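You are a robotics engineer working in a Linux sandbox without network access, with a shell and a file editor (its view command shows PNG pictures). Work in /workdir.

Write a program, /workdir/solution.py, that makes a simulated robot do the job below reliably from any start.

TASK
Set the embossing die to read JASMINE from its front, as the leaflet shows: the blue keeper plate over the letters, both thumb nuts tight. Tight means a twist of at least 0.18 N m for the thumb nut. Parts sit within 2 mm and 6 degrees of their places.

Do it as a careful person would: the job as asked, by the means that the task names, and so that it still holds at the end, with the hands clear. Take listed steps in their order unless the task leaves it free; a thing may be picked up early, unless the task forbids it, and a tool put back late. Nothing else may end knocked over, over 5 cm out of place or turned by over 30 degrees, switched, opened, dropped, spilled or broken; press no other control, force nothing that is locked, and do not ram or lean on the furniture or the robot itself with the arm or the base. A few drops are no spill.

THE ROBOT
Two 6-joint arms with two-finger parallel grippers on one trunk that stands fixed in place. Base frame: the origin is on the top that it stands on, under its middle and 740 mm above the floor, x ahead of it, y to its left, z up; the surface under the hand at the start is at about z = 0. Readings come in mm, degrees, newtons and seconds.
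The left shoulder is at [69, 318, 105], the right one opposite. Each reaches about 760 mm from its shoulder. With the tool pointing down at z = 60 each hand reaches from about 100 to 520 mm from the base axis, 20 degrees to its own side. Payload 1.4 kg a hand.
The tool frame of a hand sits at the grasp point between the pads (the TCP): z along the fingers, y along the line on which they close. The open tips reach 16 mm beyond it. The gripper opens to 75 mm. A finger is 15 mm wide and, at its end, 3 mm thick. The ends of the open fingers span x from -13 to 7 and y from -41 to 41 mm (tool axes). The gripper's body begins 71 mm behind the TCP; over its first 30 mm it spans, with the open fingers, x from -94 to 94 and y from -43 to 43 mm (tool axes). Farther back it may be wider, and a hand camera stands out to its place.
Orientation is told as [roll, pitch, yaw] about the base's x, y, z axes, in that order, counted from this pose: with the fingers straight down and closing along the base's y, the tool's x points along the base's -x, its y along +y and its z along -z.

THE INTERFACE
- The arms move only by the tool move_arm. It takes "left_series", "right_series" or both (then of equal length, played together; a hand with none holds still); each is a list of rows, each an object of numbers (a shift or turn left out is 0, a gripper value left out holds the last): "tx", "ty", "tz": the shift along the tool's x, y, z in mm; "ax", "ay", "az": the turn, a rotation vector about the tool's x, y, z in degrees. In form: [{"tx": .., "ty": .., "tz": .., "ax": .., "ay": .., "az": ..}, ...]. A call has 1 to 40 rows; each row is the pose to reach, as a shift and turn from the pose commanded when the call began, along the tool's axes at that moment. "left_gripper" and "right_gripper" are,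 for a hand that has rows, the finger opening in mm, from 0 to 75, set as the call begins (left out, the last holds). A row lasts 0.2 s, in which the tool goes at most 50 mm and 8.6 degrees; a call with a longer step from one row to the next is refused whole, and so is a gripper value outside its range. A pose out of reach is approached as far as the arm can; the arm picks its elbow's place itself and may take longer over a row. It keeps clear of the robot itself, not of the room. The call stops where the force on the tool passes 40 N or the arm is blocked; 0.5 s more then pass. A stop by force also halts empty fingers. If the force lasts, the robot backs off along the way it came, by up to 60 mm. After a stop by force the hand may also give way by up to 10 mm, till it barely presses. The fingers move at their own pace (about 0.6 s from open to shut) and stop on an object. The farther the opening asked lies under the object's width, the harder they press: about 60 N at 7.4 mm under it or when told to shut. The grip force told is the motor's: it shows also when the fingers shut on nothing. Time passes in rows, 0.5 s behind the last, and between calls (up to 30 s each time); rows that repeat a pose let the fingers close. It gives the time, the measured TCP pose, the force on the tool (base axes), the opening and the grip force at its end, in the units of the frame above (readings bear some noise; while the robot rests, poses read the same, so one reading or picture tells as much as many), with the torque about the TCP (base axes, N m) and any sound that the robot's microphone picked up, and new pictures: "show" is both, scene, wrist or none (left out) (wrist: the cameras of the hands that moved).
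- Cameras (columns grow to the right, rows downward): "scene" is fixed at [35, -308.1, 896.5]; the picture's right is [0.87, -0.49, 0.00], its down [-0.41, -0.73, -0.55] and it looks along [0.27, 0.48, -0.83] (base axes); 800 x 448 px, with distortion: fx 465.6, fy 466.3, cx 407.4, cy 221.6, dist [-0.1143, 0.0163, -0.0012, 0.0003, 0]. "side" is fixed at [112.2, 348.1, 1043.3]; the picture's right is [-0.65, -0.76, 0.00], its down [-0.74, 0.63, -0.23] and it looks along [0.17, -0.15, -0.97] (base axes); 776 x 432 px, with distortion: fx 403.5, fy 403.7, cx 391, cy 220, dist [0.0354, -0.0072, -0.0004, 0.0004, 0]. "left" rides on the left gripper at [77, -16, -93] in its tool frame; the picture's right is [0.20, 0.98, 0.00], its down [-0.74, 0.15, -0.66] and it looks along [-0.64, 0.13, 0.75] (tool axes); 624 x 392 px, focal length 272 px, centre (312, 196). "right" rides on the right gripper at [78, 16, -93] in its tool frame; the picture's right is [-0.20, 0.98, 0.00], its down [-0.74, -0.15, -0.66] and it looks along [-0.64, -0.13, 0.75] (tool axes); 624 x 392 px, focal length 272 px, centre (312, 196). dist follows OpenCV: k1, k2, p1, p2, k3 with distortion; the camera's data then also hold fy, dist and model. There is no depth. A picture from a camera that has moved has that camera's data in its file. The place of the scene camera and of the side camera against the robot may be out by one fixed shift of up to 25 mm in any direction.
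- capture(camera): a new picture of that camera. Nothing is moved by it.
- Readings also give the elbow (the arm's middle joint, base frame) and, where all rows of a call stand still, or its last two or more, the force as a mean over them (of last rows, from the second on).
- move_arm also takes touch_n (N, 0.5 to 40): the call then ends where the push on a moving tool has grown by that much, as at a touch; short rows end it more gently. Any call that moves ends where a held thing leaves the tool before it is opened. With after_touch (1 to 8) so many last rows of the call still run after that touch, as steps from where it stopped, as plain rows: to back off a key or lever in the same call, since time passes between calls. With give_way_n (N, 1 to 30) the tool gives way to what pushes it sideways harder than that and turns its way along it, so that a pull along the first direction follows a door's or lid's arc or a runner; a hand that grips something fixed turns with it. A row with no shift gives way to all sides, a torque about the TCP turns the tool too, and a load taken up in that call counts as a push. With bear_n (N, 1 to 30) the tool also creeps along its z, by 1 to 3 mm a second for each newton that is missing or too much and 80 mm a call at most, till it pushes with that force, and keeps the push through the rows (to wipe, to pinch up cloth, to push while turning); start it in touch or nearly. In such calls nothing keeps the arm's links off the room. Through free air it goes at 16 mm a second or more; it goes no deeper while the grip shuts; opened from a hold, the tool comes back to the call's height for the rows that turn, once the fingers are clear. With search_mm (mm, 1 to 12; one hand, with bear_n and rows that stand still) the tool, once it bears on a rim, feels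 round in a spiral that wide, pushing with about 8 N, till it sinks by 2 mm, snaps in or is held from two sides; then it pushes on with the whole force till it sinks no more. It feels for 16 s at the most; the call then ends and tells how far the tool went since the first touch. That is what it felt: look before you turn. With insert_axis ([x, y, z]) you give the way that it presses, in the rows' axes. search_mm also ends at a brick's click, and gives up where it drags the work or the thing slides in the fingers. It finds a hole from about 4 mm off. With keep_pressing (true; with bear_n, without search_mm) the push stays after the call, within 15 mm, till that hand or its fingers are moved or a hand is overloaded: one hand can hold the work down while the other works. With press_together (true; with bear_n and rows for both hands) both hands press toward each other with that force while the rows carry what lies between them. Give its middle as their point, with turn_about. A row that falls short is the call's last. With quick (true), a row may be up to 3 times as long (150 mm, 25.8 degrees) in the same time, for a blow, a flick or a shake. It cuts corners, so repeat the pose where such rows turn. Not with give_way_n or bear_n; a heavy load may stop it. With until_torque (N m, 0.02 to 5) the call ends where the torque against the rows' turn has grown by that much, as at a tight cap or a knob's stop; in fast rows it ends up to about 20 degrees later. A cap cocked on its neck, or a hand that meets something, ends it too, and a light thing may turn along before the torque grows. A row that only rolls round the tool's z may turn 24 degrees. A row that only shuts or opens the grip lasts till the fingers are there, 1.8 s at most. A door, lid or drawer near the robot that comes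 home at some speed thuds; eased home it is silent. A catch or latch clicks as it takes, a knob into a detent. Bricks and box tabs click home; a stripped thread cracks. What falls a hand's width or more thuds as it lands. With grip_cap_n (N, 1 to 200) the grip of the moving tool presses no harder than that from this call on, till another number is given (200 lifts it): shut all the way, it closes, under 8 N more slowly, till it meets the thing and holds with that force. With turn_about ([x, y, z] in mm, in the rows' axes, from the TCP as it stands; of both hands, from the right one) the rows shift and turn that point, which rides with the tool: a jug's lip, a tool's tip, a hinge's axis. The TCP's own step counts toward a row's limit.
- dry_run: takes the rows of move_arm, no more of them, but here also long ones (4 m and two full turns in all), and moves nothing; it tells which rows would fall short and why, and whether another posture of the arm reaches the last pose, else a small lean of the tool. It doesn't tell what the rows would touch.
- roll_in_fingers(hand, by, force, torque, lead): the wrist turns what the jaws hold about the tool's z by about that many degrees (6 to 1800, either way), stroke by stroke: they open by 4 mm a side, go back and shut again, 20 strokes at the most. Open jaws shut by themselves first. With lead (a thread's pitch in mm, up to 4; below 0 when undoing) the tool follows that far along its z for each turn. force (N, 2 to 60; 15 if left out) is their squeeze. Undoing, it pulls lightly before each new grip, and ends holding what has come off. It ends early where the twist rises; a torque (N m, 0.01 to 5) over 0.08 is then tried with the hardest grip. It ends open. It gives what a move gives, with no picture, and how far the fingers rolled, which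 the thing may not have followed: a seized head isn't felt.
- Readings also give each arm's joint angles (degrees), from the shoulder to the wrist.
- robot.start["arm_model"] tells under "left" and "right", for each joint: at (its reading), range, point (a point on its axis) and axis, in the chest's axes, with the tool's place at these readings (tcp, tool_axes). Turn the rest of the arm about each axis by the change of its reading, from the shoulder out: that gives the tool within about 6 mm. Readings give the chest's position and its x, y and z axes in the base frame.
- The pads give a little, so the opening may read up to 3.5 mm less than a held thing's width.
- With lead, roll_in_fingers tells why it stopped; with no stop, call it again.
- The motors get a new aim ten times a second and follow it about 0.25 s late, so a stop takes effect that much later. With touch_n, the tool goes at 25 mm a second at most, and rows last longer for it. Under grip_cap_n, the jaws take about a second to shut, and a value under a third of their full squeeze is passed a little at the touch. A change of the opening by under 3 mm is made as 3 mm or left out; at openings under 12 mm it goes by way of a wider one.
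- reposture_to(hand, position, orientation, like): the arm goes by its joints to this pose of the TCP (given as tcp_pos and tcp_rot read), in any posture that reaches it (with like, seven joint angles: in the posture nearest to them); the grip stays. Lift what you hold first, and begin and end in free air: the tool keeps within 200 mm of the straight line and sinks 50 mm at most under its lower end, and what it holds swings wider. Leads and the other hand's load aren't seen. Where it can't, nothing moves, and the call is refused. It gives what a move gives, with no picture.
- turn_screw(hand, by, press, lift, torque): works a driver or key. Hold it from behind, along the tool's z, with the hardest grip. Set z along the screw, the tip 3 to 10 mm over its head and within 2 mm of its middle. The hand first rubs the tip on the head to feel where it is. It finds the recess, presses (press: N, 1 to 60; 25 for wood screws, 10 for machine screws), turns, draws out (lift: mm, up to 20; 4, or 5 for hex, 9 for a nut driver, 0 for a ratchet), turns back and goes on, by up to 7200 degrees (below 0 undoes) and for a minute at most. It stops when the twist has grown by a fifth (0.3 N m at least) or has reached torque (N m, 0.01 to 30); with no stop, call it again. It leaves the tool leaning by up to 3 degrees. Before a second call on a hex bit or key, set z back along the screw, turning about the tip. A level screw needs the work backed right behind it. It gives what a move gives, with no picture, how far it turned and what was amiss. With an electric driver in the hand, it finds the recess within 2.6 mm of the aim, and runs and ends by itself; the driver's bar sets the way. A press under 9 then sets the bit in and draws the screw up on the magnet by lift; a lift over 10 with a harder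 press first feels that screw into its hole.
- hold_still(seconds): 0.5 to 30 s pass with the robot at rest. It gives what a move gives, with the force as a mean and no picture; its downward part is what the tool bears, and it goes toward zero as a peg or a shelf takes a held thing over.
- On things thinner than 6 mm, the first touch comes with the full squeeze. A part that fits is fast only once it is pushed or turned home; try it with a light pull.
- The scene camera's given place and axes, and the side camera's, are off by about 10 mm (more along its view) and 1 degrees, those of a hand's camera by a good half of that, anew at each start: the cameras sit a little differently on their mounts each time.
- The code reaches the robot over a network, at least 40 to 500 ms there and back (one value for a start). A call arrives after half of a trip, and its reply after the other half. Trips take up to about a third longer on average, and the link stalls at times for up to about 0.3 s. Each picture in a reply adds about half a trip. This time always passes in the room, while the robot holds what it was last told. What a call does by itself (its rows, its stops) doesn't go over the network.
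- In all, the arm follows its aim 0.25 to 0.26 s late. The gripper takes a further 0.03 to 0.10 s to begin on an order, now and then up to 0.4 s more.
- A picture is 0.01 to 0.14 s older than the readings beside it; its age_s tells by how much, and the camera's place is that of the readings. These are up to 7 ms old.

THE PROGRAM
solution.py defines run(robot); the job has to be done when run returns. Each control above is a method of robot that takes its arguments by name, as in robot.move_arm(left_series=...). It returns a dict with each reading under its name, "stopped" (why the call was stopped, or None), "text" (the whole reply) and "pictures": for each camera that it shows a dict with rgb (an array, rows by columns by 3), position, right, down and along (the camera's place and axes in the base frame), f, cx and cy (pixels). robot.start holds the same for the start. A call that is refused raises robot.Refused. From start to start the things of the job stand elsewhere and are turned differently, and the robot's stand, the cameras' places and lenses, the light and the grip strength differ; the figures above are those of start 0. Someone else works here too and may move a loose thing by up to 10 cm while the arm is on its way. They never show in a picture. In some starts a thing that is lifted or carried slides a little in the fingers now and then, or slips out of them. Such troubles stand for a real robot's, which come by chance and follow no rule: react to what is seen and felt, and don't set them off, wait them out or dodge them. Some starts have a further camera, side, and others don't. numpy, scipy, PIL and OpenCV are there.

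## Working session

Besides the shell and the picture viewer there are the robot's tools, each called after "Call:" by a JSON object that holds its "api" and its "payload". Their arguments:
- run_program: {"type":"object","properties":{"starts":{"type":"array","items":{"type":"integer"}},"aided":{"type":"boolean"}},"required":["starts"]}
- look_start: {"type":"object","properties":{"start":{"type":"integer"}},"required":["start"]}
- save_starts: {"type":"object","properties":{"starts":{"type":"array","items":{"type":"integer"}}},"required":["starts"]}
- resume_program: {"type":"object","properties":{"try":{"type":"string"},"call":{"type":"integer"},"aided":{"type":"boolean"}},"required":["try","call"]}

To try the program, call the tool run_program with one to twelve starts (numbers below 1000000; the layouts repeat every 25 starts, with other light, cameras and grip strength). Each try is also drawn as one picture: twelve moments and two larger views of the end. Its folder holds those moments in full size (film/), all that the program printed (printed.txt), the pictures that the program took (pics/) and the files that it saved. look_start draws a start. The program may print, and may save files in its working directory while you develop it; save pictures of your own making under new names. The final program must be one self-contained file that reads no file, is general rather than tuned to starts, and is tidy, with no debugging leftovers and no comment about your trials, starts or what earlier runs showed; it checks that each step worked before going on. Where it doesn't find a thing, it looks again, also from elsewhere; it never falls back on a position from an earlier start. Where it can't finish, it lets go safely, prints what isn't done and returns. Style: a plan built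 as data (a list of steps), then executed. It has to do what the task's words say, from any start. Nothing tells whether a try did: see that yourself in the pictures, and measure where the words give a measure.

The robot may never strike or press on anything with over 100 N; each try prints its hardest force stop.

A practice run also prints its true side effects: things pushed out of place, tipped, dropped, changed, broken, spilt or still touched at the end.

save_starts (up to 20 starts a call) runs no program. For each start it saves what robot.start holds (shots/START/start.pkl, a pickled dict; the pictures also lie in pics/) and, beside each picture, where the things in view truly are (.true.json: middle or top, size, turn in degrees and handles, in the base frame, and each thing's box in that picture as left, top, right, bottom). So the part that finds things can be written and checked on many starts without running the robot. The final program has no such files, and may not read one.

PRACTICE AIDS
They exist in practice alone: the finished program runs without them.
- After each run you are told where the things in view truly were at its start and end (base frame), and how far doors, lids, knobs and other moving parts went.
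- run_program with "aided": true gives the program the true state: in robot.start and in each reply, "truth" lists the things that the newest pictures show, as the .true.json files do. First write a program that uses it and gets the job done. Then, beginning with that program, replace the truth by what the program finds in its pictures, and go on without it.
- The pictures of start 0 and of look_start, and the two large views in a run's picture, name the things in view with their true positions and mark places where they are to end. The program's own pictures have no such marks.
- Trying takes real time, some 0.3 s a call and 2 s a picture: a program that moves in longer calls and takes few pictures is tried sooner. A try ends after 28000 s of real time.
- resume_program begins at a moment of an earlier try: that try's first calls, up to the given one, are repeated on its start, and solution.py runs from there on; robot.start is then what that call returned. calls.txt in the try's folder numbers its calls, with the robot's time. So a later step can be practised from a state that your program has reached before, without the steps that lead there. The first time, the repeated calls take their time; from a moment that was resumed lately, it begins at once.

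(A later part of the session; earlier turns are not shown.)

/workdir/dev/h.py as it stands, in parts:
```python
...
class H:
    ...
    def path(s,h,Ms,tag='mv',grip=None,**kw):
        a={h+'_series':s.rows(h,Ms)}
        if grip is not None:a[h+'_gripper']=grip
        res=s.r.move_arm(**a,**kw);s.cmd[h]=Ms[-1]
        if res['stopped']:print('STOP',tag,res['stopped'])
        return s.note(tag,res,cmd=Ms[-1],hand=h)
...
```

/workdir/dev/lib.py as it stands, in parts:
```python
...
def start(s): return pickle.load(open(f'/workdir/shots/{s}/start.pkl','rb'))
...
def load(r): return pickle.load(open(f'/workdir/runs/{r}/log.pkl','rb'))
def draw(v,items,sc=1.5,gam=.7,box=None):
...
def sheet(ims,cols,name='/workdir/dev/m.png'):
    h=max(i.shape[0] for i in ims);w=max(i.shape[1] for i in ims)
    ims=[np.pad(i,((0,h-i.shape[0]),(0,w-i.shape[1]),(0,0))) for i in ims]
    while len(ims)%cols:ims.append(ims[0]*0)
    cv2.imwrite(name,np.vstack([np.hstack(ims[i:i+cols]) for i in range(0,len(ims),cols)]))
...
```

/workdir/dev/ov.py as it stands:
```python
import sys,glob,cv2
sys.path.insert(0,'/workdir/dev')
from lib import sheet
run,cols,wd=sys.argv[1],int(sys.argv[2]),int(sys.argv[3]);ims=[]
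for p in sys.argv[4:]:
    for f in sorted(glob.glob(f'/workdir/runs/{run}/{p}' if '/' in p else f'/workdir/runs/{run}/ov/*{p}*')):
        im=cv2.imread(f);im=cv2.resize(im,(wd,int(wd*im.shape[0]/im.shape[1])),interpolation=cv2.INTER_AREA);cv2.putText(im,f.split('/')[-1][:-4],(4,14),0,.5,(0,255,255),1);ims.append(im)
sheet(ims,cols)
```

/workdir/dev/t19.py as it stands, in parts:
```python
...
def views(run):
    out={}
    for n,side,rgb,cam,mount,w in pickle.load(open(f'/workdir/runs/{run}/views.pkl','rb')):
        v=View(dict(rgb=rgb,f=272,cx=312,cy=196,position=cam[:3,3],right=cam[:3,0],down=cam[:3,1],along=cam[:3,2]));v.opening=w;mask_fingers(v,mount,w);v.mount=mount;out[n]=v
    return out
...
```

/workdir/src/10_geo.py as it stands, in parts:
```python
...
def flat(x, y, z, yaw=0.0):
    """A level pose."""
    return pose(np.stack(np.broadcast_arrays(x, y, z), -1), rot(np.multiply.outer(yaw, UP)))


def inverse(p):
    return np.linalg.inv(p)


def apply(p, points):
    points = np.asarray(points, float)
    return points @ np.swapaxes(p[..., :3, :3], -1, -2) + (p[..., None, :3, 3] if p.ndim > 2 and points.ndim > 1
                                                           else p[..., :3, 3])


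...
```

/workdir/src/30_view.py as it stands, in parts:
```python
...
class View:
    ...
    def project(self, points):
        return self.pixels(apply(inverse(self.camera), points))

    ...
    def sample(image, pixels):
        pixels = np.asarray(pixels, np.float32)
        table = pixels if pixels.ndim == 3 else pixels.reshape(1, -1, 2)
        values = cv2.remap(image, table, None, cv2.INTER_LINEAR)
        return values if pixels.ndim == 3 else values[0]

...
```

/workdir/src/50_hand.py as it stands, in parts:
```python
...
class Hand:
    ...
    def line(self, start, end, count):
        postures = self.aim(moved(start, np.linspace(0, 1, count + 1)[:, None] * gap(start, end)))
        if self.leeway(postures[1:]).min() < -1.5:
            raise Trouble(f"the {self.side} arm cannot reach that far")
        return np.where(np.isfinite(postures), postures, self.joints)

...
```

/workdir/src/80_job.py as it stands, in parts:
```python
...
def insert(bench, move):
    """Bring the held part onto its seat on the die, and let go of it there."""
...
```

```bash
cd /workdir; cut -c1-200 runs/032_start3/out.txt | head -150
```

```text
[0|0s] ===== find the die and its front
[0|0s] leaflet [(array([578., 316.]), 0)] ([555.0, 333.0, 133.0], -1.0, 0, [0.0, 265.0])
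[6|15s] leaflet [(array([562., 324.]), 0)] ([555.0, 333.0, 133.0], -1.0, 0, [0.0, 265.0])
[11|28s] mount 0.7 [-4.58 -0.43 -1.97 -0.25  0.56 -0.54]
[12|29s] spot r die 130 [-21.51  -4.14  -0.01   0.05  -0.03   1.14] 0.94 516 [508. -44.  24.] 1 
[14|33s] spot r die 70 [ 0.52  1.11 -0.09 -0.08 -0.14 -0.67] 0.90 489 [509. -43.  24.] 0 
[16|39s] spot r die 70 [ 0.76  1.33  0.28 -0.01  0.03 -0.37] 0.75 381 [510. -42.  24.] 0 
[18|44s] spot r die 70 [-1.78 -0.3   0.77 -0.02 -0.19 -0.58] 0.82 367 [509. -43.  24.] 0 
[20|50s] spot r die 28 [ 0.47  0.32 -0.03 -0.17 -0.05 -0.57] 0.89 530 [509. -42.  24.] -1 
[22|57s] spot r die 28 [-1.21 -0.24  0.31 -0.29  0.22  0.19] 0.73 364 [509. -42.  24.] -1 
[24|62s] spot r die 28 [-0.72 -0.65  0.09  0.15 -0.22  0.4 ] 0.86 461 [508. -42.  24.] 0 
[30|82s] mount 0.71 [-2.06  2.77  5.69  0.64 -0.24  0.58]
[31|84s] spot l die 70 [ 10.4  -13.08   0.05   0.09   0.07  -1.77] 0.89 469 [518. -56.  24.] -2 
[33|88s] spot l die 70 [ 0.34 -0.67  0.05  0.17 -0.15  0.1 ] 0.86 467 [518. -56.  24.] -2 
[35|92s] spot l die 70 [ 0.46 -1.22  0.33  0.05 -0.07 -0.05] 0.76 386 [519. -58.  24.] -2 
[37|98s] spot l die 28 [ 1.35 -1.64  0.04 -0.03  0.13 -0.25] 0.80 436 [519. -59.  24.] -2 
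[39|102s] spot l die 28 [-0.18  0.17  0.07  0.08  0.05 -0.09] 0.80 407 [519. -59.  24.] -2 
[41|107s] spot l die 28 [-0.07  0.4  -0.01  0.03 -0.08  0.18] 0.89 397 [519. -59.  24.] -2 
[41|107s] front -1 {-1: np.float32(0.36030346), 1: 0}
[41|107s] done: find the die and its front
[41|107s] ===== find the letters, the plate and the nuts
[43|113s] spot l tray 130 [-20. -20.   0.   0.   0.   0.] None [270.  70.   0.] 24 ([270.0, 80.0, 7.0], 25.0, 0)
[47|119s] tray [('J', 372, 81, 21, 0), ('A', 328, 63, 21, 0), ('S', 351, 134, 27, 0), ('M', 217, 76, 21, 0), ('I', 307, 115, 24, 0), ('N', 194, 6, 24, 0), ('E', 238, 24, 24, 0), ('T', 172, 57, 24, 0),
[47|119s] leaflet [(array([554., 300.]), -3)] ([555.0, 333.0, 133.0], -1.0, 0, [0.0, 265.0])
[49|126s] spot l plate 130 [ -5.28 -27.72  -1.43   0.1   -0.13  -3.11] 0.99 471 [755.  97.  14.] 29 ([748.0, 125.0, 18.0], 31.0, 0)
[51|130s] spot l nut 130 [ 2.08 -7.46 -0.28  0.19 -0.19  0.  ] 0.91 72 [597.  65.   0.] 0 [([592.0, 88.0, 9.0], 104.0, 0), ([774.0, -104.0, 9.0], 26.0, 0)]
[54|144s] spot r nut 130 [-0.51 -6.94 -0.05  0.06  0.14 -0.  ] 0.81 64 [ 779. -132.    0.] 0 [([592.0, 88.0, 9.0], 104.0, 0), ([774.0, -104.0, 9.0], 26.0, 0)]
[54|144s] done: find the letters, the plate and the nuts
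[54|144s] ===== set the letter E
[54|144s] move letter E right cost 2.7 tilt 35 final
[56|149s] spot r letter E 20 [ 3.34  2.71  0.32 -0.13  0.34 -1.54] 0.83 101 [242.  27.   4.] 22 ([238.0, 34.0, 19.0], 25.0, 0)
[59|156s] spot r letter E 20 [ 0.7  -0.9   0.26 -0.09  0.49 -0.4 ] 0.73 83 [242.  26.   4.] 22 ([238.0, 34.0, 19.0], 25.0, 0)
[60|157s] play 2 0 None w 17.4 52.7 [ 0.02 -0.01 -0.01] [-0.4 -1.2  0.3] 
[62|161s] held [ 0.9  -0.62  0.13 -0.01 -0.13  0.  ] 0.71 0.68 0.33 0.64 0.64 0.47 0.55 50 ([237.0, 33.0, 58.0], 25.0, 0)
[64|166s] held [ 0.98 -0.11 -0.44  0.04  1.32 -0.  ] 0.64 0.76 0.35 0.73 0.64 0.65 0.70 46 ([575.0, -39.0, 60.0], 1.0, 0)
[64|166s] die r [-0.71 -1.52 -0.05 -0.02 -0.41  0.07] 0.61 129
[68|175s] held [-0.09  0.02 -0.05  0.01  0.07  0.05] 0.78 0.78 0.76 0.37 0.73 0.65 0.73 56 ([578.0, -40.0, 45.0], 1.0, 2)
[68|175s] die r [ 0.12 -0.24 -0.05  0.22 -0.45  0.21] 0.61 132
[68|175s] aimed [ 0.76  0.   16.69 -0.28  0.09  0.22]
[69|178s] feel 0 [ 1.42  0.73 -3.4  -0.14 -0.13  0.02] [ 2.1  1.3 -1. ]
[70|181s] feel 0 [ 1.32 -1.37  3.27 -0.09 -0.32 -0.14] [4.9 3.  3.4]
[70|181s] work_in True [ 2.73 -0.65  0.77 -0.09 -0.32 -0.14]
[71|182s] held [-0.19  0.19 -0.14 -0.06  0.01  0.03] 0.56 0.44 0.38 0.47 0.47 0.62 0.49 40 ([580.0, -40.0, 29.0], 1.0, 2)
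[71|182s] die r [ 0.17 -0.2   0.22  0.07 -0.3   0.15] 0.54 128
[73|185s] done: set the letter E
[73|185s] ===== set the letter N
[73|185s] move letter N right cost 2.6 tilt 30 final
[75|190s] spot r letter N 20 [ 0.83  1.31  0.52 -0.51  0.85 -2.09] 0.89 116 [195.   7.   4.] 22 ([194.0, 14.0, 19.0], 25.0, 0)
[79|200s] spot r letter N 20 [-1.03 -1.11  0.77 -0.63  0.8  -0.38] 0.75 97 [194.   6.   4.] 22 ([194.0, 14.0, 19.0], 25.0, 0)
[80|201s] play 2 0 None w 17.4 52.8 [ 0.03 -0.01  0.  ] [ 0.5  0.2 -0.5] 
[82|205s] held [ 0.18 -0.27  0.03  0.02 -0.01 -0.  ] 0.66 0.65 0.64 0.54 0.66 0.54 0.59 56 ([191.0, 12.0, 59.0], 25.0, 0)
[84|210s] held [-0.16 -0.07  0.01  0.02  0.1   0.03] 0.65 0.67 0.65 0.46 0.71 0.66 0.59 56 ([557.0, -40.0, 63.0], 1.0, 1)
[84|210s] die r [ 0.14  0.5   1.14  0.04  0.46 -0.03] 0.75 165
[88|220s] held [-0.12 -0.03  0.01  0.    0.05  0.01] 0.54 0.48 0.56 0.42 0.45 0.54 0.42 45 ([558.0, -40.0, 42.0], 1.0, 1)
[88|220s] die r [ 0.15  0.17 -0.13 -0.17 -0.15  0.39] 0.65 148
[88|220s] aimed [-0.17 -0.32 13.92  0.27  0.85 -0.4 ]
[89|222s] feel 0 [ 1.34 -0.65 -3.86  0.   -0.08 -0.16] [2.6 1.7 0.1]
[89|222s] work_in True [ 1.34 -0.65  1.14  0.   -0.08 -0.16]
[90|223s] held [-0.2   0.11 -0.13 -0.01 -0.1   0.  ] 0.58 0.67 0.52 0.38 0.41 0.61 0.46 47 ([560.0, -40.0, 29.0], 1.0, 1)
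[90|223s] die r [-0.29 -0.23 -0.1  -0.12 -0.44  0.34] 0.59 134
[92|227s] done: set the letter N
[92|227s] ===== set the letter I
[92|227s] move letter I right cost 2.5 tilt 30 final
[94|231s] spot r letter I 20 [ 0.21  0.43  0.34 -0.14  0.6  -2.64] 0.79 83 [307. 115.   4.] 21 ([301.0, 126.0, 19.0], 25.0, 0)
[96|234s] spot r letter I 20 [ 1.52 -0.93  0.01 -0.05  0.17  0.58] 0.63 63 [308. 114.   4.] 22 ([301.0, 126.0, 19.0], 25.0, 0)
[97|236s] play 2 0 None w 17.4 52.9 [-0.04  0.01  0.02] [-0.7 -0.5  1. ] 
[99|239s] held [ 0.37 -0.22 -0.09 -0.05 -0.    0.02] 0.46 0.48 0.54 0.44 0.28 0.57 0.53 28 ([302.0, 125.0, 58.0], 25.0, 0)
[101|244s] held [ 0.14 -0.35 -0.15 -0.01 -0.01 -0.02] 0.48 0.48 0.47 0.44 0.48 0.58 0.48 29 ([538.0, -39.0, 64.0], 1.0, 0)
[101|244s] die r [-1.03  0.09  0.57  0.14  0.34 -0.08] 0.76 176
[105|254s] held [-0.27 -0.11 -0.12  0.02  0.05  0.  ] 0.65 0.68 0.67 0.45 0.50 0.68 0.74 39 ([536.0, -38.0, 44.0], 1.0, 0)
[105|254s] die r [-0.06  0.41  0.46 -0.32  0.12 -0.13] 0.64 151
[108|262s] held [ 0.1  -0.05  0.09  0.02  0.02 -0.01] 0.53 0.48 0.33 0.51 0.51 0.58 0.46 32 ([537.0, -40.0, 40.0], 1.0, 1)
[108|262s] die r [-0.74  0.78  0.38  0.76  1.9   0.29] 0.53 123
[108|262s] aimed [-0.42 -0.51 11.55 -1.31 -1.5  -0.66]
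[109|264s] feel 0 [ 0.42  2.21  4.87  0.17 -0.78  0.21] [-1.1 -0.2  2.1]
[110|268s] feel 0.8 [ 0.94  1.11  5.19  0.17 -0.6   0.16] [2.1 1.5 2.2]
[111|271s] feel 1.5 [ 1.23  0.99  4.9   0.09 -0.58  0.22] [2.9 1.4 1.7]
[112|275s] feel 2.2 [ 1.21  0.98  4.89  0.24 -0.51 -0.02] [ 2.1  0.9 -0.1]
[113|278s] feel 3 [ 2.75 -0.45 -0.99  0.13 -0.34 -0.32] [-0.4 -1.6 -0.9]
[114|280s] feel 0 [ 0.41 -1.1   1.34  0.07 -0.36  0.05] [-1.5 -1.4 -1.3]
[114|280s] work_in True [ 3.16 -1.55  0.14  0.07 -0.36  0.05]
[115|281s] held [-5.11 -0.06 -2.35  0.    0.61 -0.02] 0.28 0.26 0.72 0.42 0.36 0.59 0.47 17 ([540.0, -40.0, 29.0], 1.0, 2)
[115|281s] die r [-0.81  0.13  0.3   0.79  1.47  0.29] 0.51 114
[117|284s] held [5.43 0.12 1.91 0.04 0.73 0.02] 0.36 0.63 0.59 0.70 0.37 0.63 0.56 14 ([535.0, -39.0, 49.0], 1.0, 2)
[117|284s] die r [-0.12  0.05 -0.27 -0.06 -0.55  0.28] 0.66 159
[120|290s] held [-0.18  0.05 -0.04  0.02  0.03 -0.01] 0.54 0.62 0.52 0.44 0.49 0.58 0.39 32 ([537.0, -39.0, 43.0], 1.0, 1)
[120|290s] die r NONE 0.48 119
[123|298s] held [-0.07 -0.03  0.07  0.04  0.01 -0.02] 0.67 0.69 0.68 0.53 0.52 0.68 0.74 40 ([537.0, -38.0, 44.0], 1.0, 1)
[123|298s] die r [ 0.68 -0.36  0.33 -0.32  0.17 -0.16] 0.65 153
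[126|305s] held [-0.   -0.08  0.14  0.02  0.01 -0.01] 0.54 0.58 0.59 0.42 0.37 0.61 0.64 32 ([537.0, -39.0, 44.0], 1.0, 1)
[126|305s] die r [-0.35  0.73  0.2   0.68  1.55  0.19] 0.53 130
[126|305s] aimed [ 0.04  0.54 14.79 -1.09 -1.37 -0.2 ]
[127|308s] feel 0 [ 1.18  1.51  4.65  0.17 -0.6   0.25] [1.9 0.4 1.9]
[128|312s] feel 0.8 [ 1.71  3.01  4.98  0.25 -0.88  0.16] [0.8 0.2 0.9]
[129|315s] feel 1.5 [ 1.76  0.17  5.5   0.17 -0.78  0.32] [2.1 0.1 2.1]
[130|318s] feel 2.2 [ 1.93 -0.12  0.68 -0.08 -0.85  0.02] [4.2 2.2 0.2]
[131|321s] feel 0 [ 0.43  0.44 -0.18 -0.16 -0.06  0.03] [3.  1.4 1.3]
[131|321s] work_in True [ 2.36  0.32  0.51 -0.16 -0.06  0.03]
[132|322s] held [-5.81 -0.08 -1.86  0.   -1.68 -0.02] 0.45 0.44 0.67 0.54 0.46 0.50 0.44 27 ([540.0, -40.0, 29.0], 1.0, 1)
[132|322s] die r [ 0.02  1.24  0.08  0.4  -0.46  0.34] 0.55 126
[134|325s] held [-2.5   0.    0.31  0.   -5.86 -0.  ] 0.46 0.66 0.61 0.54 0.67 0.69 0.59 18 ([533.0, -41.0, 45.0], 1.0, 1)
[134|325s] die r [-0.92  0.49  0.2   0.26  0.15  0.25] 0.58 145
[138|334s] held [ 0.   -0.1  -0.05 -0.01  0.06  0.01] 0.61 0.61 0.50 0.41 0.67 0.63 0.62 22 ([530.0, -40.0, 43.0], 1.0, 7)
[138|334s] die r [-0.61  0.58  0.08 -0.42  0.48  0.03] 0.56 135
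[140|338s] held [-0.13  0.12  0.03  0.    0.04  0.02] 0.79 0.80 0.20 0.67 0.43 0.66 0.74 27 ([531.0, -39.0, 39.0], 1.0, 7)
[140|338s] die r [-0.04  0.08  0.3  -0.48  0.22 -0.1 ] 0.57 131
[140|338s] aimed [-0.13  0.73 14.41  0.15  0.32  0.06]
[141|341s] feel 0 [ 1.31  0.77  8.89  0.35 -1.09  0.24] [0.9 0.4 1.4]
[142|345s] feel 0.8 [ 2.64  0.2   8.69  0.36 -1.01  0.09] [1.9 1.3 3.2]
[143|348s] feel 1.5 [ 2.41  1.66  8.23  0.35 -1.02  0.04] [-7.8 -5.1 -1.7]
[144|352s] feel 2.2 [ 1.69  0.36  8.55  0.5  -1.09  0.18] [0.2 0.6 2.3]
[145|355s] feel 3 [ 3.01  0.25  8.65  0.44 -1.01  0.22] [ 0.8 -0.1  2.1]
[146|358s] feel 3.8 [ 3.87 -0.39  8.62  0.35 -1.2  -0.02] [4.  2.5 4.9]
[146|358s] work_in False [ 3.87 -0.39 13.62  0.35 -1.2  -0.02]
[147|360s] trouble with 'set the letter I': the letter I does not go onto its seat
[147|360s] Traceback (most recent call last):
  File "/workdir/src/90_plan.py", line 67, in perform
    action(bench, *arguments)
    ~~~~~~^^^^^^^^^^^^^^^^^^^
  File "/workdir/src/90_plan.py", line 29, in set_letter
    bring(bench, bench.block(WORD[k]), pocket_seat(k)[None])
    ~~~~~^^^^^^^^^^^^^^^^^^^^^^^^^^^^^^^^^^^^^^^^^^^^^^^^^^^
  File "/workdir/src/80_job.py", line 256, in bring
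    return insert(bench, move)
  File "/workdir/src/80_job.py", line 245, in insert
    raise Trouble(f"the {thing} does not go onto its seat")
lib.Trouble: the letter I does not go onto its seat

During handling of the above exception, another exception occurred:

Traceback (most recent call last):
  File "/workdir/dev/harness.py", line 61, in run
    lib.run(Spy(robot))
    ~~~~~~~^^^^^^^^^^^^
  File "/workdir/src/90_plan.py", line 79, in run
    while plan and perform(bench, plan[0]):
                   ~~~~~~~^^^^^^^^^^^^^^^^
  File "/workdir/dev/harness.py", line 9, in g
    r=f(*a,**k)
  File "/workdir/src/90_plan.py", line 72, in perform
    recover(bench)
    ~~~~~~~^^^^^^^
  File "/workdir/src/90_plan.py", line 60, in recover
    raise Trouble("no recovery")
lib.Trouble: no recovery

[147|360s] real 340.19453287124634 cpu 32.503938969
```

```bash
cd /workdir; rm -f dev/m.png; python3 dev/ov.py 032_start0 2 760 0058_ 0060_ 0035_ 0072_
```

```text
(no output)
```

View /workdir/dev/m.png

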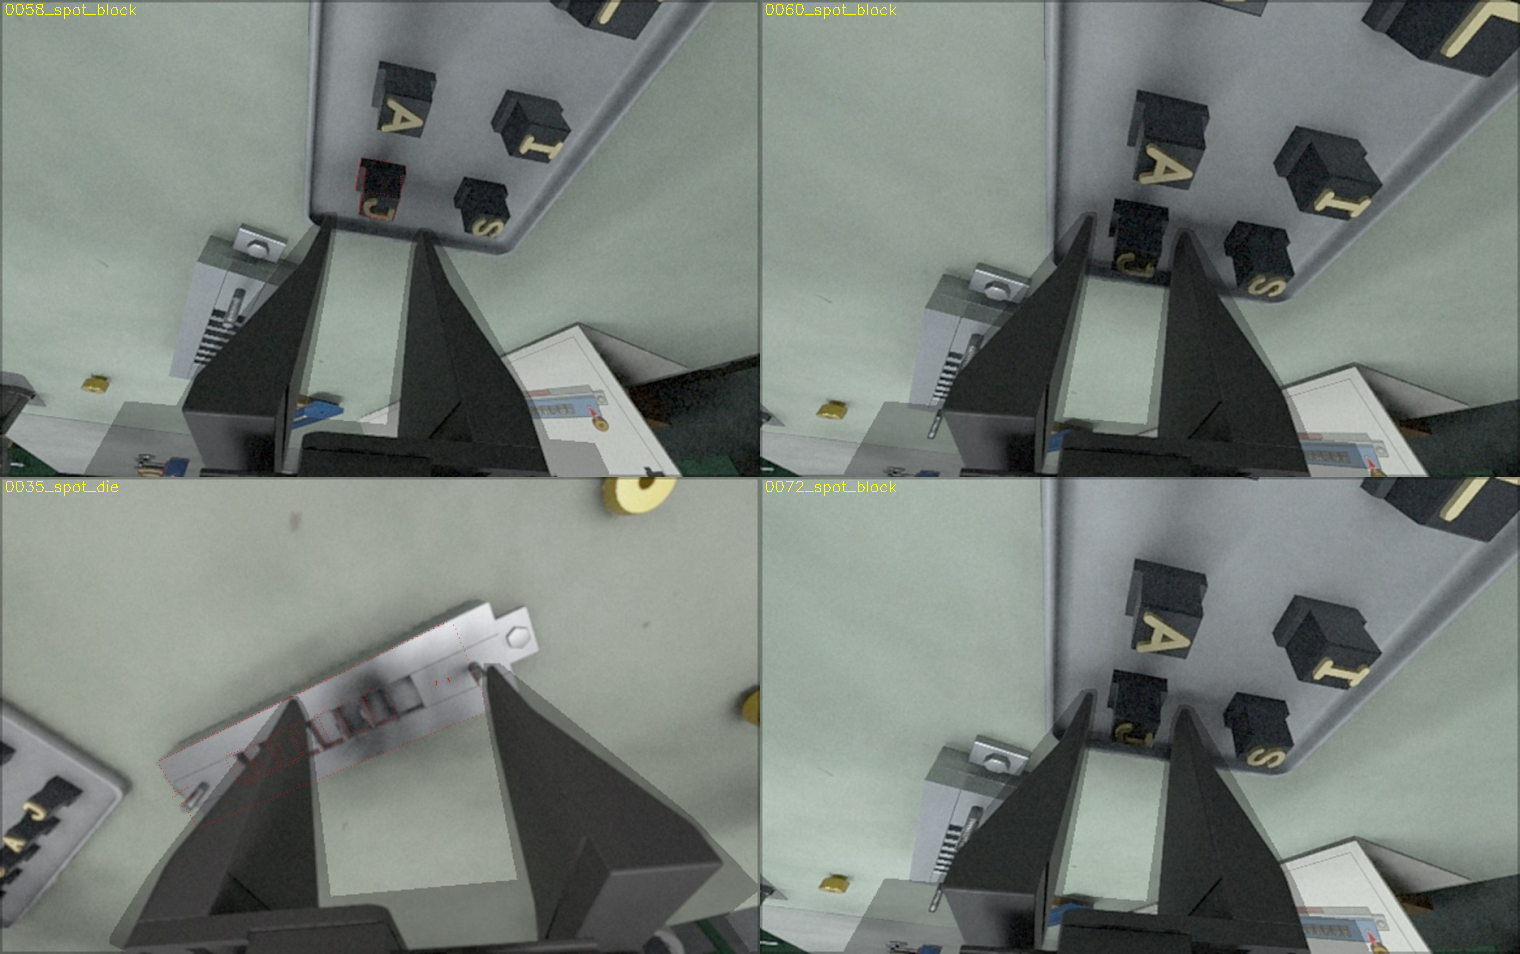

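```bash
cd /workdir; rm -f dev/m.png; python3 dev/ov.py 032_start3 3 500 0062_held 0068_held 0099_held 0105_held 0115_held 0138_held 0105_die 0108_die 0140_die
```

```text
(no output)
```

View /workdir/dev/m.png

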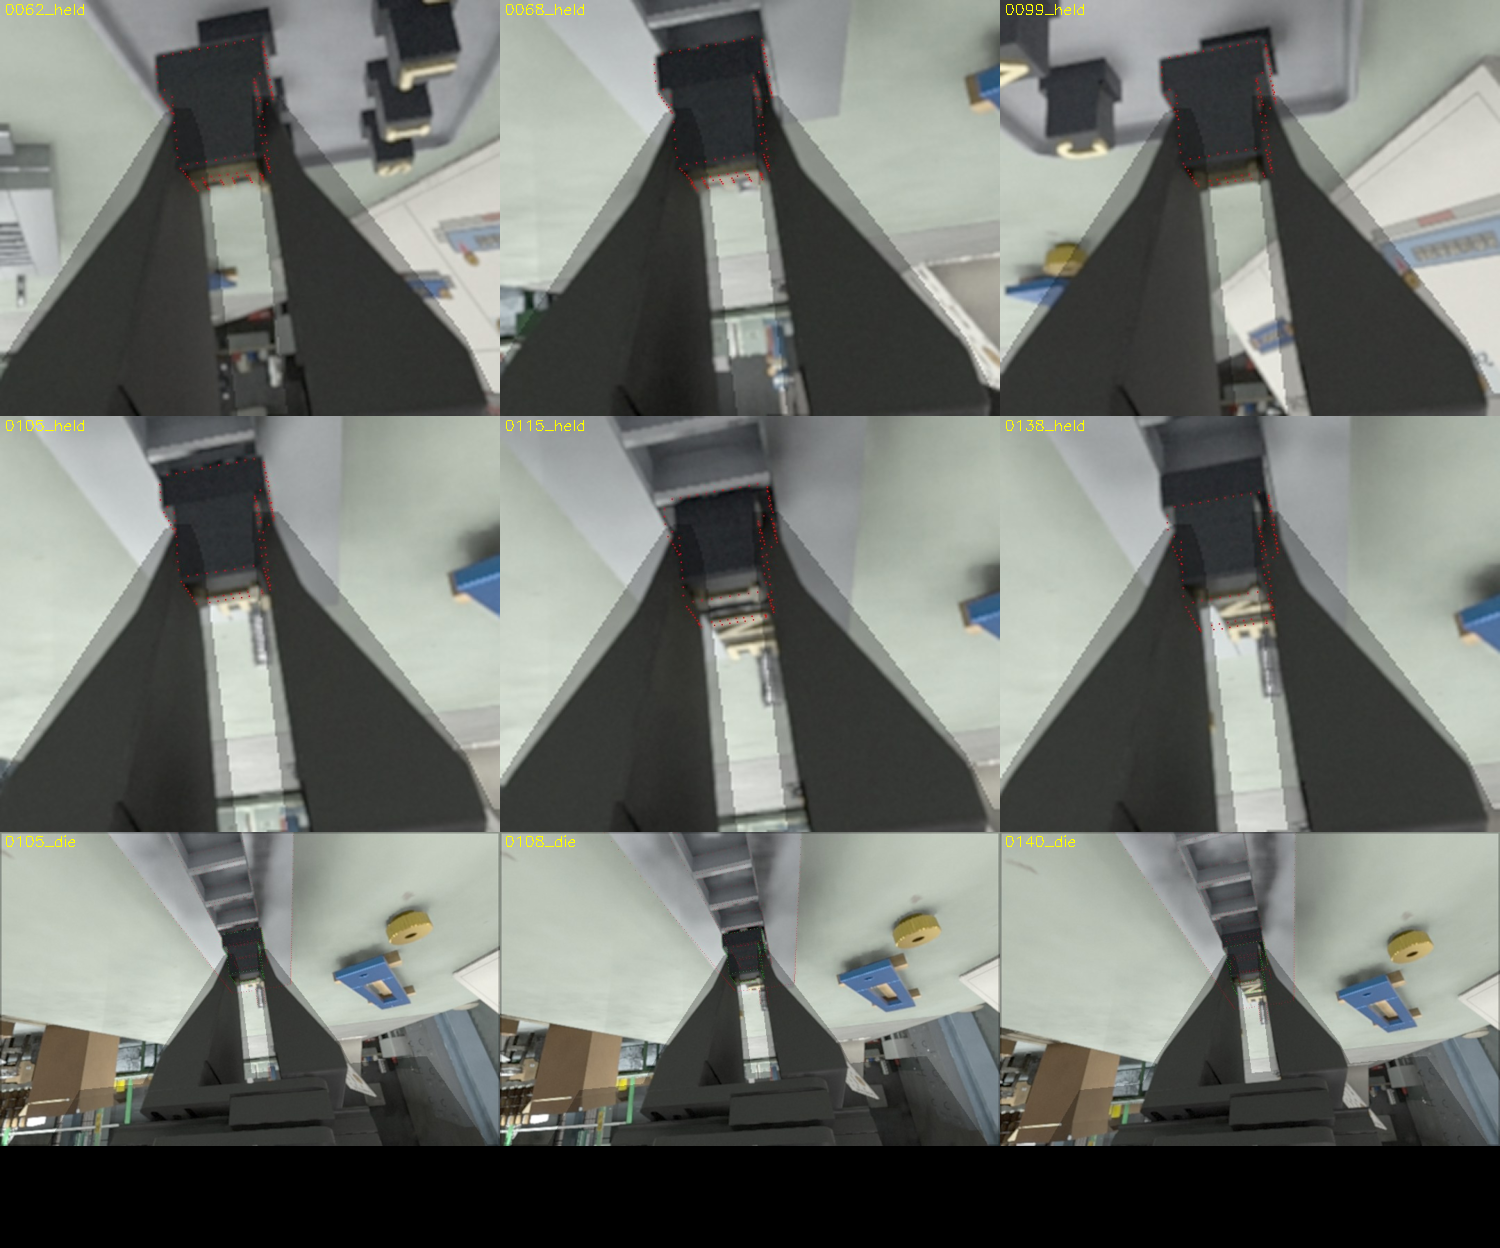

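```bash
cd /workdir; cat dev/t19.py; cat dev/lay.py; python3 - <<'E'
import sys;sys.path.insert(0,'dev')
from lib import *
L=pickle.load(open('dev/layouts.pkl','rb'));print(L[3]['die'])
LOG,STATE=load('032_start3')
for c,side,cmd,rd,anch,_,f,tq,w in STATE:
    if c in (58,59,60,61,62,78,79,80,81,82,95,96,97,98,99):print(c,side,rd[:3,3],gap(cmd,rd),w)
E
```

```text
from lib import *
def views(run):
    out={}
    for n,side,rgb,cam,mount,w in pickle.load(open(f'/workdir/runs/{run}/views.pkl','rb')):
        v=View(dict(rgb=rgb,f=272,cx=312,cy=196,position=cam[:3,3],right=cam[:3,0],down=cam[:3,1],along=cam[:3,2]));v.opening=w;mask_fingers(v,mount,w);v.mount=mount;out[n]=v
    return out
if __name__=='__main__':
  V=views('031_start4');D=flat(340,195,24,46)
  for n in(37,39,41):
    v=V[n];sc,w=search([v],PATTERNS['die'],D[:3,3],28,2.5,46+np.arange(-9,10,3))[0];print(n,round(sc,2),gap(D,w))
    for x in(-40,-20,0,20,40):
        f=fit([v],die_shape,D@pose((x,0,0)),(15,15,3,1,1,4),(8,7,5,3.5,2.5,2));print(x,round(f.share,2),f.count,gap(np.eye(4),inverse(D)@f.pose))
from lib import *
def true_view(s,name):
    st=start(s)
    if name not in st['pictures']:return None
    v=View(st['pictures'][name]);T=json.load(open(glob.glob(f'/workdir/shots/{s}/pics/*{name}.true.json')[0]))['things'];C=v.camera;H,Wd=v.clear.shape
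    T=[t for t in T if t['name']!='leaflet' and 'box' in t and t['box'][0]>1 and t['box'][1]>1 and t['box'][2]<Wd-2 and t['box'][3]<H-2]
    def res(x):
        v.camera=moved(C,x);o=[]
        for t in T:
            c=grid((-.5,.5),(-.5,.5),0);c=np.vstack([c-.5*UP,c+.5*UP])*t['size'];u=v.project(apply(flat(*t['centre'],t['yaw']),c))+.5
            o+=list((u.min(0)+u.max(0))/2-(np.array(t['box'][:2])+t['box'][2:])/2)
        return np.r_[o,x/[15,15,15,1,1,1]*.5]
    r=least_squares(res,np.zeros(6),loss='soft_l1');res(r.x);v.err=r.x;return v
if __name__=='__main__':
  L={}
  for s in range(25):
    T=truth(s);c=[]
    for n in('scene','side'):
        v=true_view(s,n)
        if v:
            a=search(v,PATTERNS['die'],(330,120),(320,320),4,np.arange(0,180,4))[0];a=search(v,PATTERNS['die'],a[1:3],10,1,a[3]+np.arange(-4,5,1))[0];c.append(a)
    a=max(c);yaw=a[3]
    yaw=yaw if abs(wrap(yaw-(-60)))<90 else yaw-180
    L[s]=dict(die=(a[1],a[2],wrap(yaw)),things=T)
    def d(p):return '%d/%d'%(np.hypot(p[0]-60,p[1]-300),np.hypot(p[0]-60,p[1]+300))
    o=[]
    for t in T:
        n=t['name']
        if n in('letter tray','keeper plate','thumb nut','leaflet'):
            c=t['centre'];o.append(f"{n.split()[-1][:4]}({c[0]:.0f},{c[1]:.0f}"+(f",{t['yaw']:.0f}" if n!='thumb nut' else '')+f")"+(d(c) if n!='leaflet' else ''))
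    print(s,'die(%d,%d,%d)'%L[s]['die'],d(L[s]['die']),' '.join(sorted(o)))
  pickle.dump(L,open('/workdir/dev/layouts.pkl','wb'))
(np.int64(516), np.int64(-40), np.float64(0.0))
58 right [225.6  49.3  37.6] [ 0.05 -0.52 -1.49 -0.19 -0.02  0.26] 37.0
59 right [225.6  49.4  37.6] [ 0.05 -0.42 -1.49 -0.19 -0.02  0.16] 37.0
60 right [226.2  49.6  38.3] [ 0.65 -0.22 -0.79 -0.11 -0.2   0.16] 17.4
61 right [226.7  48.2  77.7] [-0.93 -2.88 -9.74 -1.7   0.3   0.32] 17.4
62 right [226.8  48.2  77.7] [-0.83 -2.88 -9.74 -1.7   0.3   0.32] 17.4
78 right [179.7  31.1  38.4] [-0.84 -0.34 -1.59 -0.35  0.1   0.18] 37.4
79 right [180.2  31.   38.4] [-0.34 -0.44 -1.59 -0.35  0.1   0.08] 37.4
80 right [180.1  31.5  38.6] [-0.44  0.06 -1.39 -0.31  0.01  0.18] 17.4
81 right [177.1  29.3  78.5] [-1.65 -2.49 -8.58 -1.22  0.65  0.45] 17.4
82 right [177.1  29.3  78.5] [-1.65 -2.49 -8.58 -1.22  0.65  0.45] 17.4
95 right [290.9 140.   38.7] [-1.47  1.85  7.21  0.58 -0.24  0.64] 37.4
96 right [290.9 139.9  38.6] [-1.47  1.75  7.11  0.58 -0.24  0.64] 37.4
97 right [291.2 139.6  38.5] [-1.17  1.45  7.01  0.58 -0.24  0.64] 17.4
98 right [292.4 139.3  78.4] [ -1.82  -0.82 -11.57  -1.47   0.75  -0.36] 17.4
99 right [292.4 139.3  78.6] [ -1.82  -0.82 -11.37  -1.4    0.79  -0.31] 17.4
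```

```bash
cd /workdir; cat > dev/t21.py <<'E'
from t19 import *
V=views('032_start3');D=flat(519,-59,24,-2.3)
ims=[]
for n in (68,105,108,115):
    v=V[n];tool=v.camera@inverse(v.mount)
    f=fit([v],die_shape,D,(3,3,3,1,1,1),(10,7,5,3.5,2.5,2));print(n,gap(D,f.pose),f.share,f.count,np.sqrt(np.diag(np.linalg.inv(f.information))),apply(inverse(D),v.camera[:3,3]))
    ims.append(draw(v,[(die_shape,f.pose)],3.5,.6,(200,0,420,215)))
sheet(ims,2)
E
rm -f dev/m.png; cd dev; python3 t21.py
```

```text
68 [-1.28 -1.08  0.9   0.71 -0.43  0.1 ] 0.5909090909090909 143 [0.21 0.08 0.21 0.26 0.13 0.07] [-59.41  14.    69.09]
105 [-1.06 -0.57  0.61 -0.39  0.13 -0.15] 0.5469798657718121 163 [0.14 0.04 0.13 0.25 0.13 0.05] [-97.09  17.04  81.85]
108 [-1.72 -0.2   0.35  0.62  1.88  0.29] 0.4234527687296417 130 [0.19 0.04 0.16 0.28 0.16 0.05] [-96.31  16.39  78.3 ]
115 [-1.77 -0.85  0.26  0.73  1.29  0.28] 0.4528301886792453 120 [0.13 0.04 0.11 0.23 0.12 0.05] [-92.01  13.25  69.63]
```

View /workdir/dev/m.png

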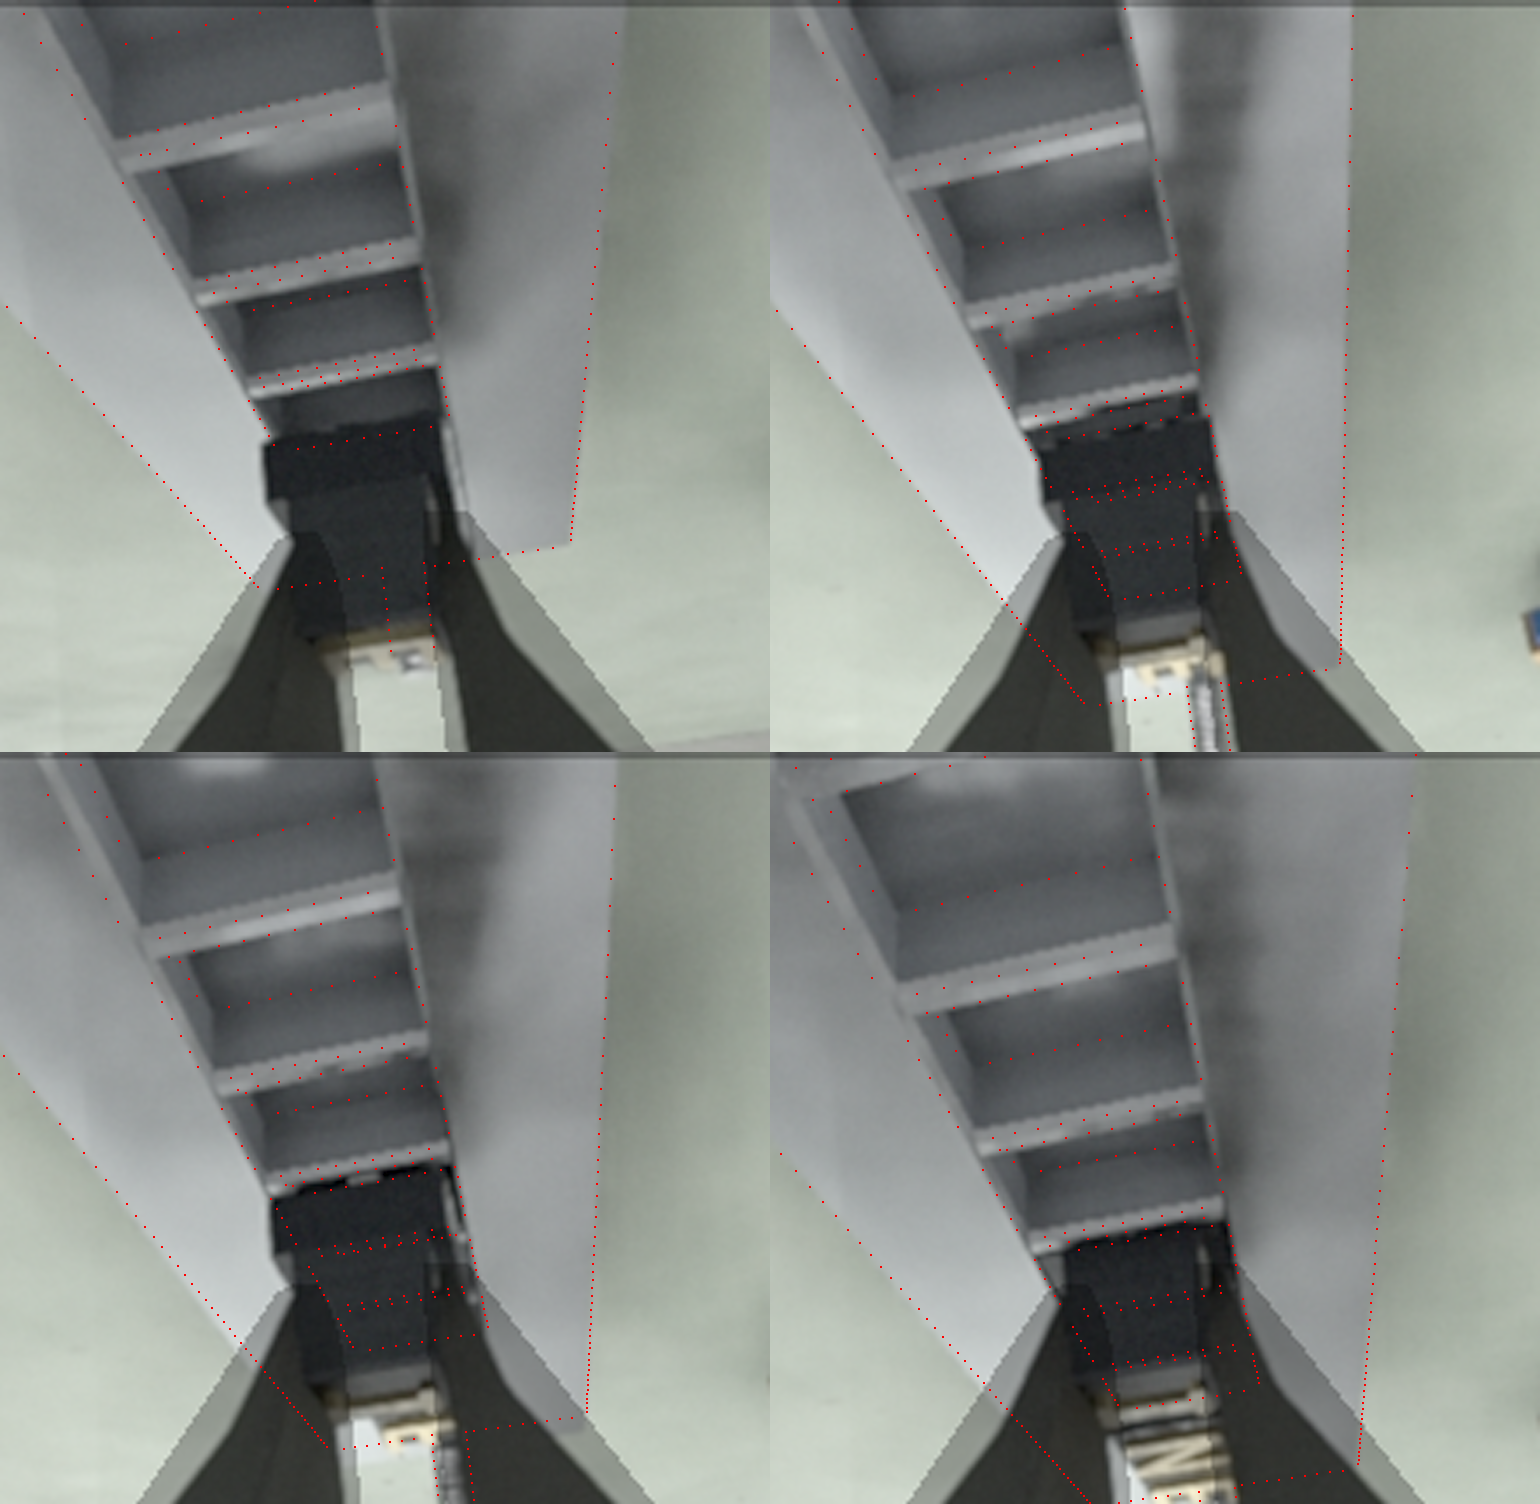

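```bash
cd /workdir; python3 - <<'E'
import sys;sys.path.insert(0,'dev')
from lib import *
for s in range(0,25,3):
    st=start(s);print(s,[(k,{n:(round(p[n],1) if np.ndim(p[n])==0 and not isinstance(p[n],str) else p[n]) for n in p if n in('f','fy','cx','cy','dist','model')},p['rgb'].shape) for k,p in st['pictures'].items() if k in('left','right')])
E
ls runs/032_start3/pics | head; cat runs/032_start3/pics/$(ls runs/032_start3/pics | grep right.json | tail -1)
```

```text
0 [('right', {'f': 271.9, 'cx': 312.0, 'cy': 196.0}, (392, 624, 3)), ('left', {'f': 271.9, 'cx': 312.0, 'cy': 196.0}, (392, 624, 3))]
3 [('right', {'f': 271.9, 'cx': 312.0, 'cy': 196.0}, (392, 624, 3)), ('left', {'f': 271.9, 'cx': 312.0, 'cy': 196.0}, (392, 624, 3))]
6 [('right', {'f': 271.9, 'cx': 312.0, 'cy': 196.0}, (392, 624, 3)), ('left', {'f': 271.9, 'cx': 312.0, 'cy': 196.0}, (392, 624, 3))]
9 [('right', {'f': 271.9, 'cx': 312.0, 'cy': 196.0}, (392, 624, 3)), ('left', {'f': 271.9, 'cx': 312.0, 'cy': 196.0}, (392, 624, 3))]
12 [('right', {'f': 271.9, 'cx': 312.0, 'cy': 196.0}, (392, 624, 3)), ('left', {'f': 271.9, 'cx': 312.0, 'cy': 196.0}, (392, 624, 3))]
15 [('right', {'f': 271.9, 'cx': 312.0, 'cy': 196.0}, (392, 624, 3)), ('left', {'f': 271.9, 'cx': 312.0, 'cy': 196.0}, (392, 624, 3))]
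18 [('right', {'f': 271.9, 'cx': 312.0, 'cy': 196.0}, (392, 624, 3)), ('left', {'f': 271.9, 'cx': 312.0, 'cy': 196.0}, (392, 624, 3))]
21 [('right', {'f': 271.9, 'cx': 312.0, 'cy': 196.0}, (392, 624, 3)), ('left', {'f': 271.9, 'cx': 312.0, 'cy': 196.0}, (392, 624, 3))]
24 [('right', {'f': 271.9, 'cx': 312.0, 'cy': 196.0}, (392, 624, 3)), ('left', {'f': 271.9, 'cx': 312.0, 'cy': 196.0}, (392, 624, 3))]
000_left.json
000_left.png
000_right.json
000_right.png
000_scene.json
000_scene.png
000_side.json
000_side.png
006_scene.json
006_scene.png
{"position": [419.5, -21.0, 108.7], "right": [0.1434, 0.9799, 0.1385], "down": [0.3836, -0.184, 0.905], "along": [0.9123, -0.0767, -0.4023], "f": 271.9, "cx": 312.0, "cy": 196.0, "age_s": 0.04}
```

```bash
cd /workdir; cat > dev/t21.py <<'E'
from t19 import *
V=views('032_start3');D=flat(519,-59,24,-2.3)
print(list(V))
ims=[]
for n in (20,24,64,68,105,108):
    v=V[n]
    if n<30:f=fit([v],die_shape,flat(508.5,-42,24,-.5),(3,3,3,1,1,1),(10,7,5,3.5,2.5,2))
    else:f=fit([v],die_shape,D,(3,3,3,1,1,1),(10,7,5,3.5,2.5,2))
    P=f.pose
    g=np.stack(np.meshgrid(np.arange(-75,75,.1),np.arange(-9,9,.1),[0]),-1)[:,:,0]
    im=v.sample(v.rgb,v.project(apply(P,g)))[...,::-1].clip(0,255).astype(np.uint8).copy()
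    prof=im[50:130].mean((0,2))
    for x in POCKETS:
        for s in(-1,1):cv2.line(im,(int((x+s*8.88+75)*10),0),(int((x+s*8.88+75)*10),40),(0,0,255))
    for i in range(len(prof)):im[179-int(prof[i]*.7),i]=(0,255,255)
    cv2.putText(im,f'{n} {apply(inverse(P),v.camera[:3,3]).round()}',(3,60),0,.5,(0,255,0));ims.append(im)
sheet(ims,1)
E
rm -f dev/m.png; cd dev; python3 t21.py
```

```text
[9, 11, 12, 14, 16, 18, 20, 22, 24, 28, 30, 31, 33, 35, 37, 39, 41, 43, 45, 47, 49, 51, 54, 56, 59, 62, 64, 68, 71, 75, 79, 82, 84, 88, 90, 94, 96, 99, 101, 105, 108, 115, 117, 120, 123, 126, 132, 134, 138, 140]
```

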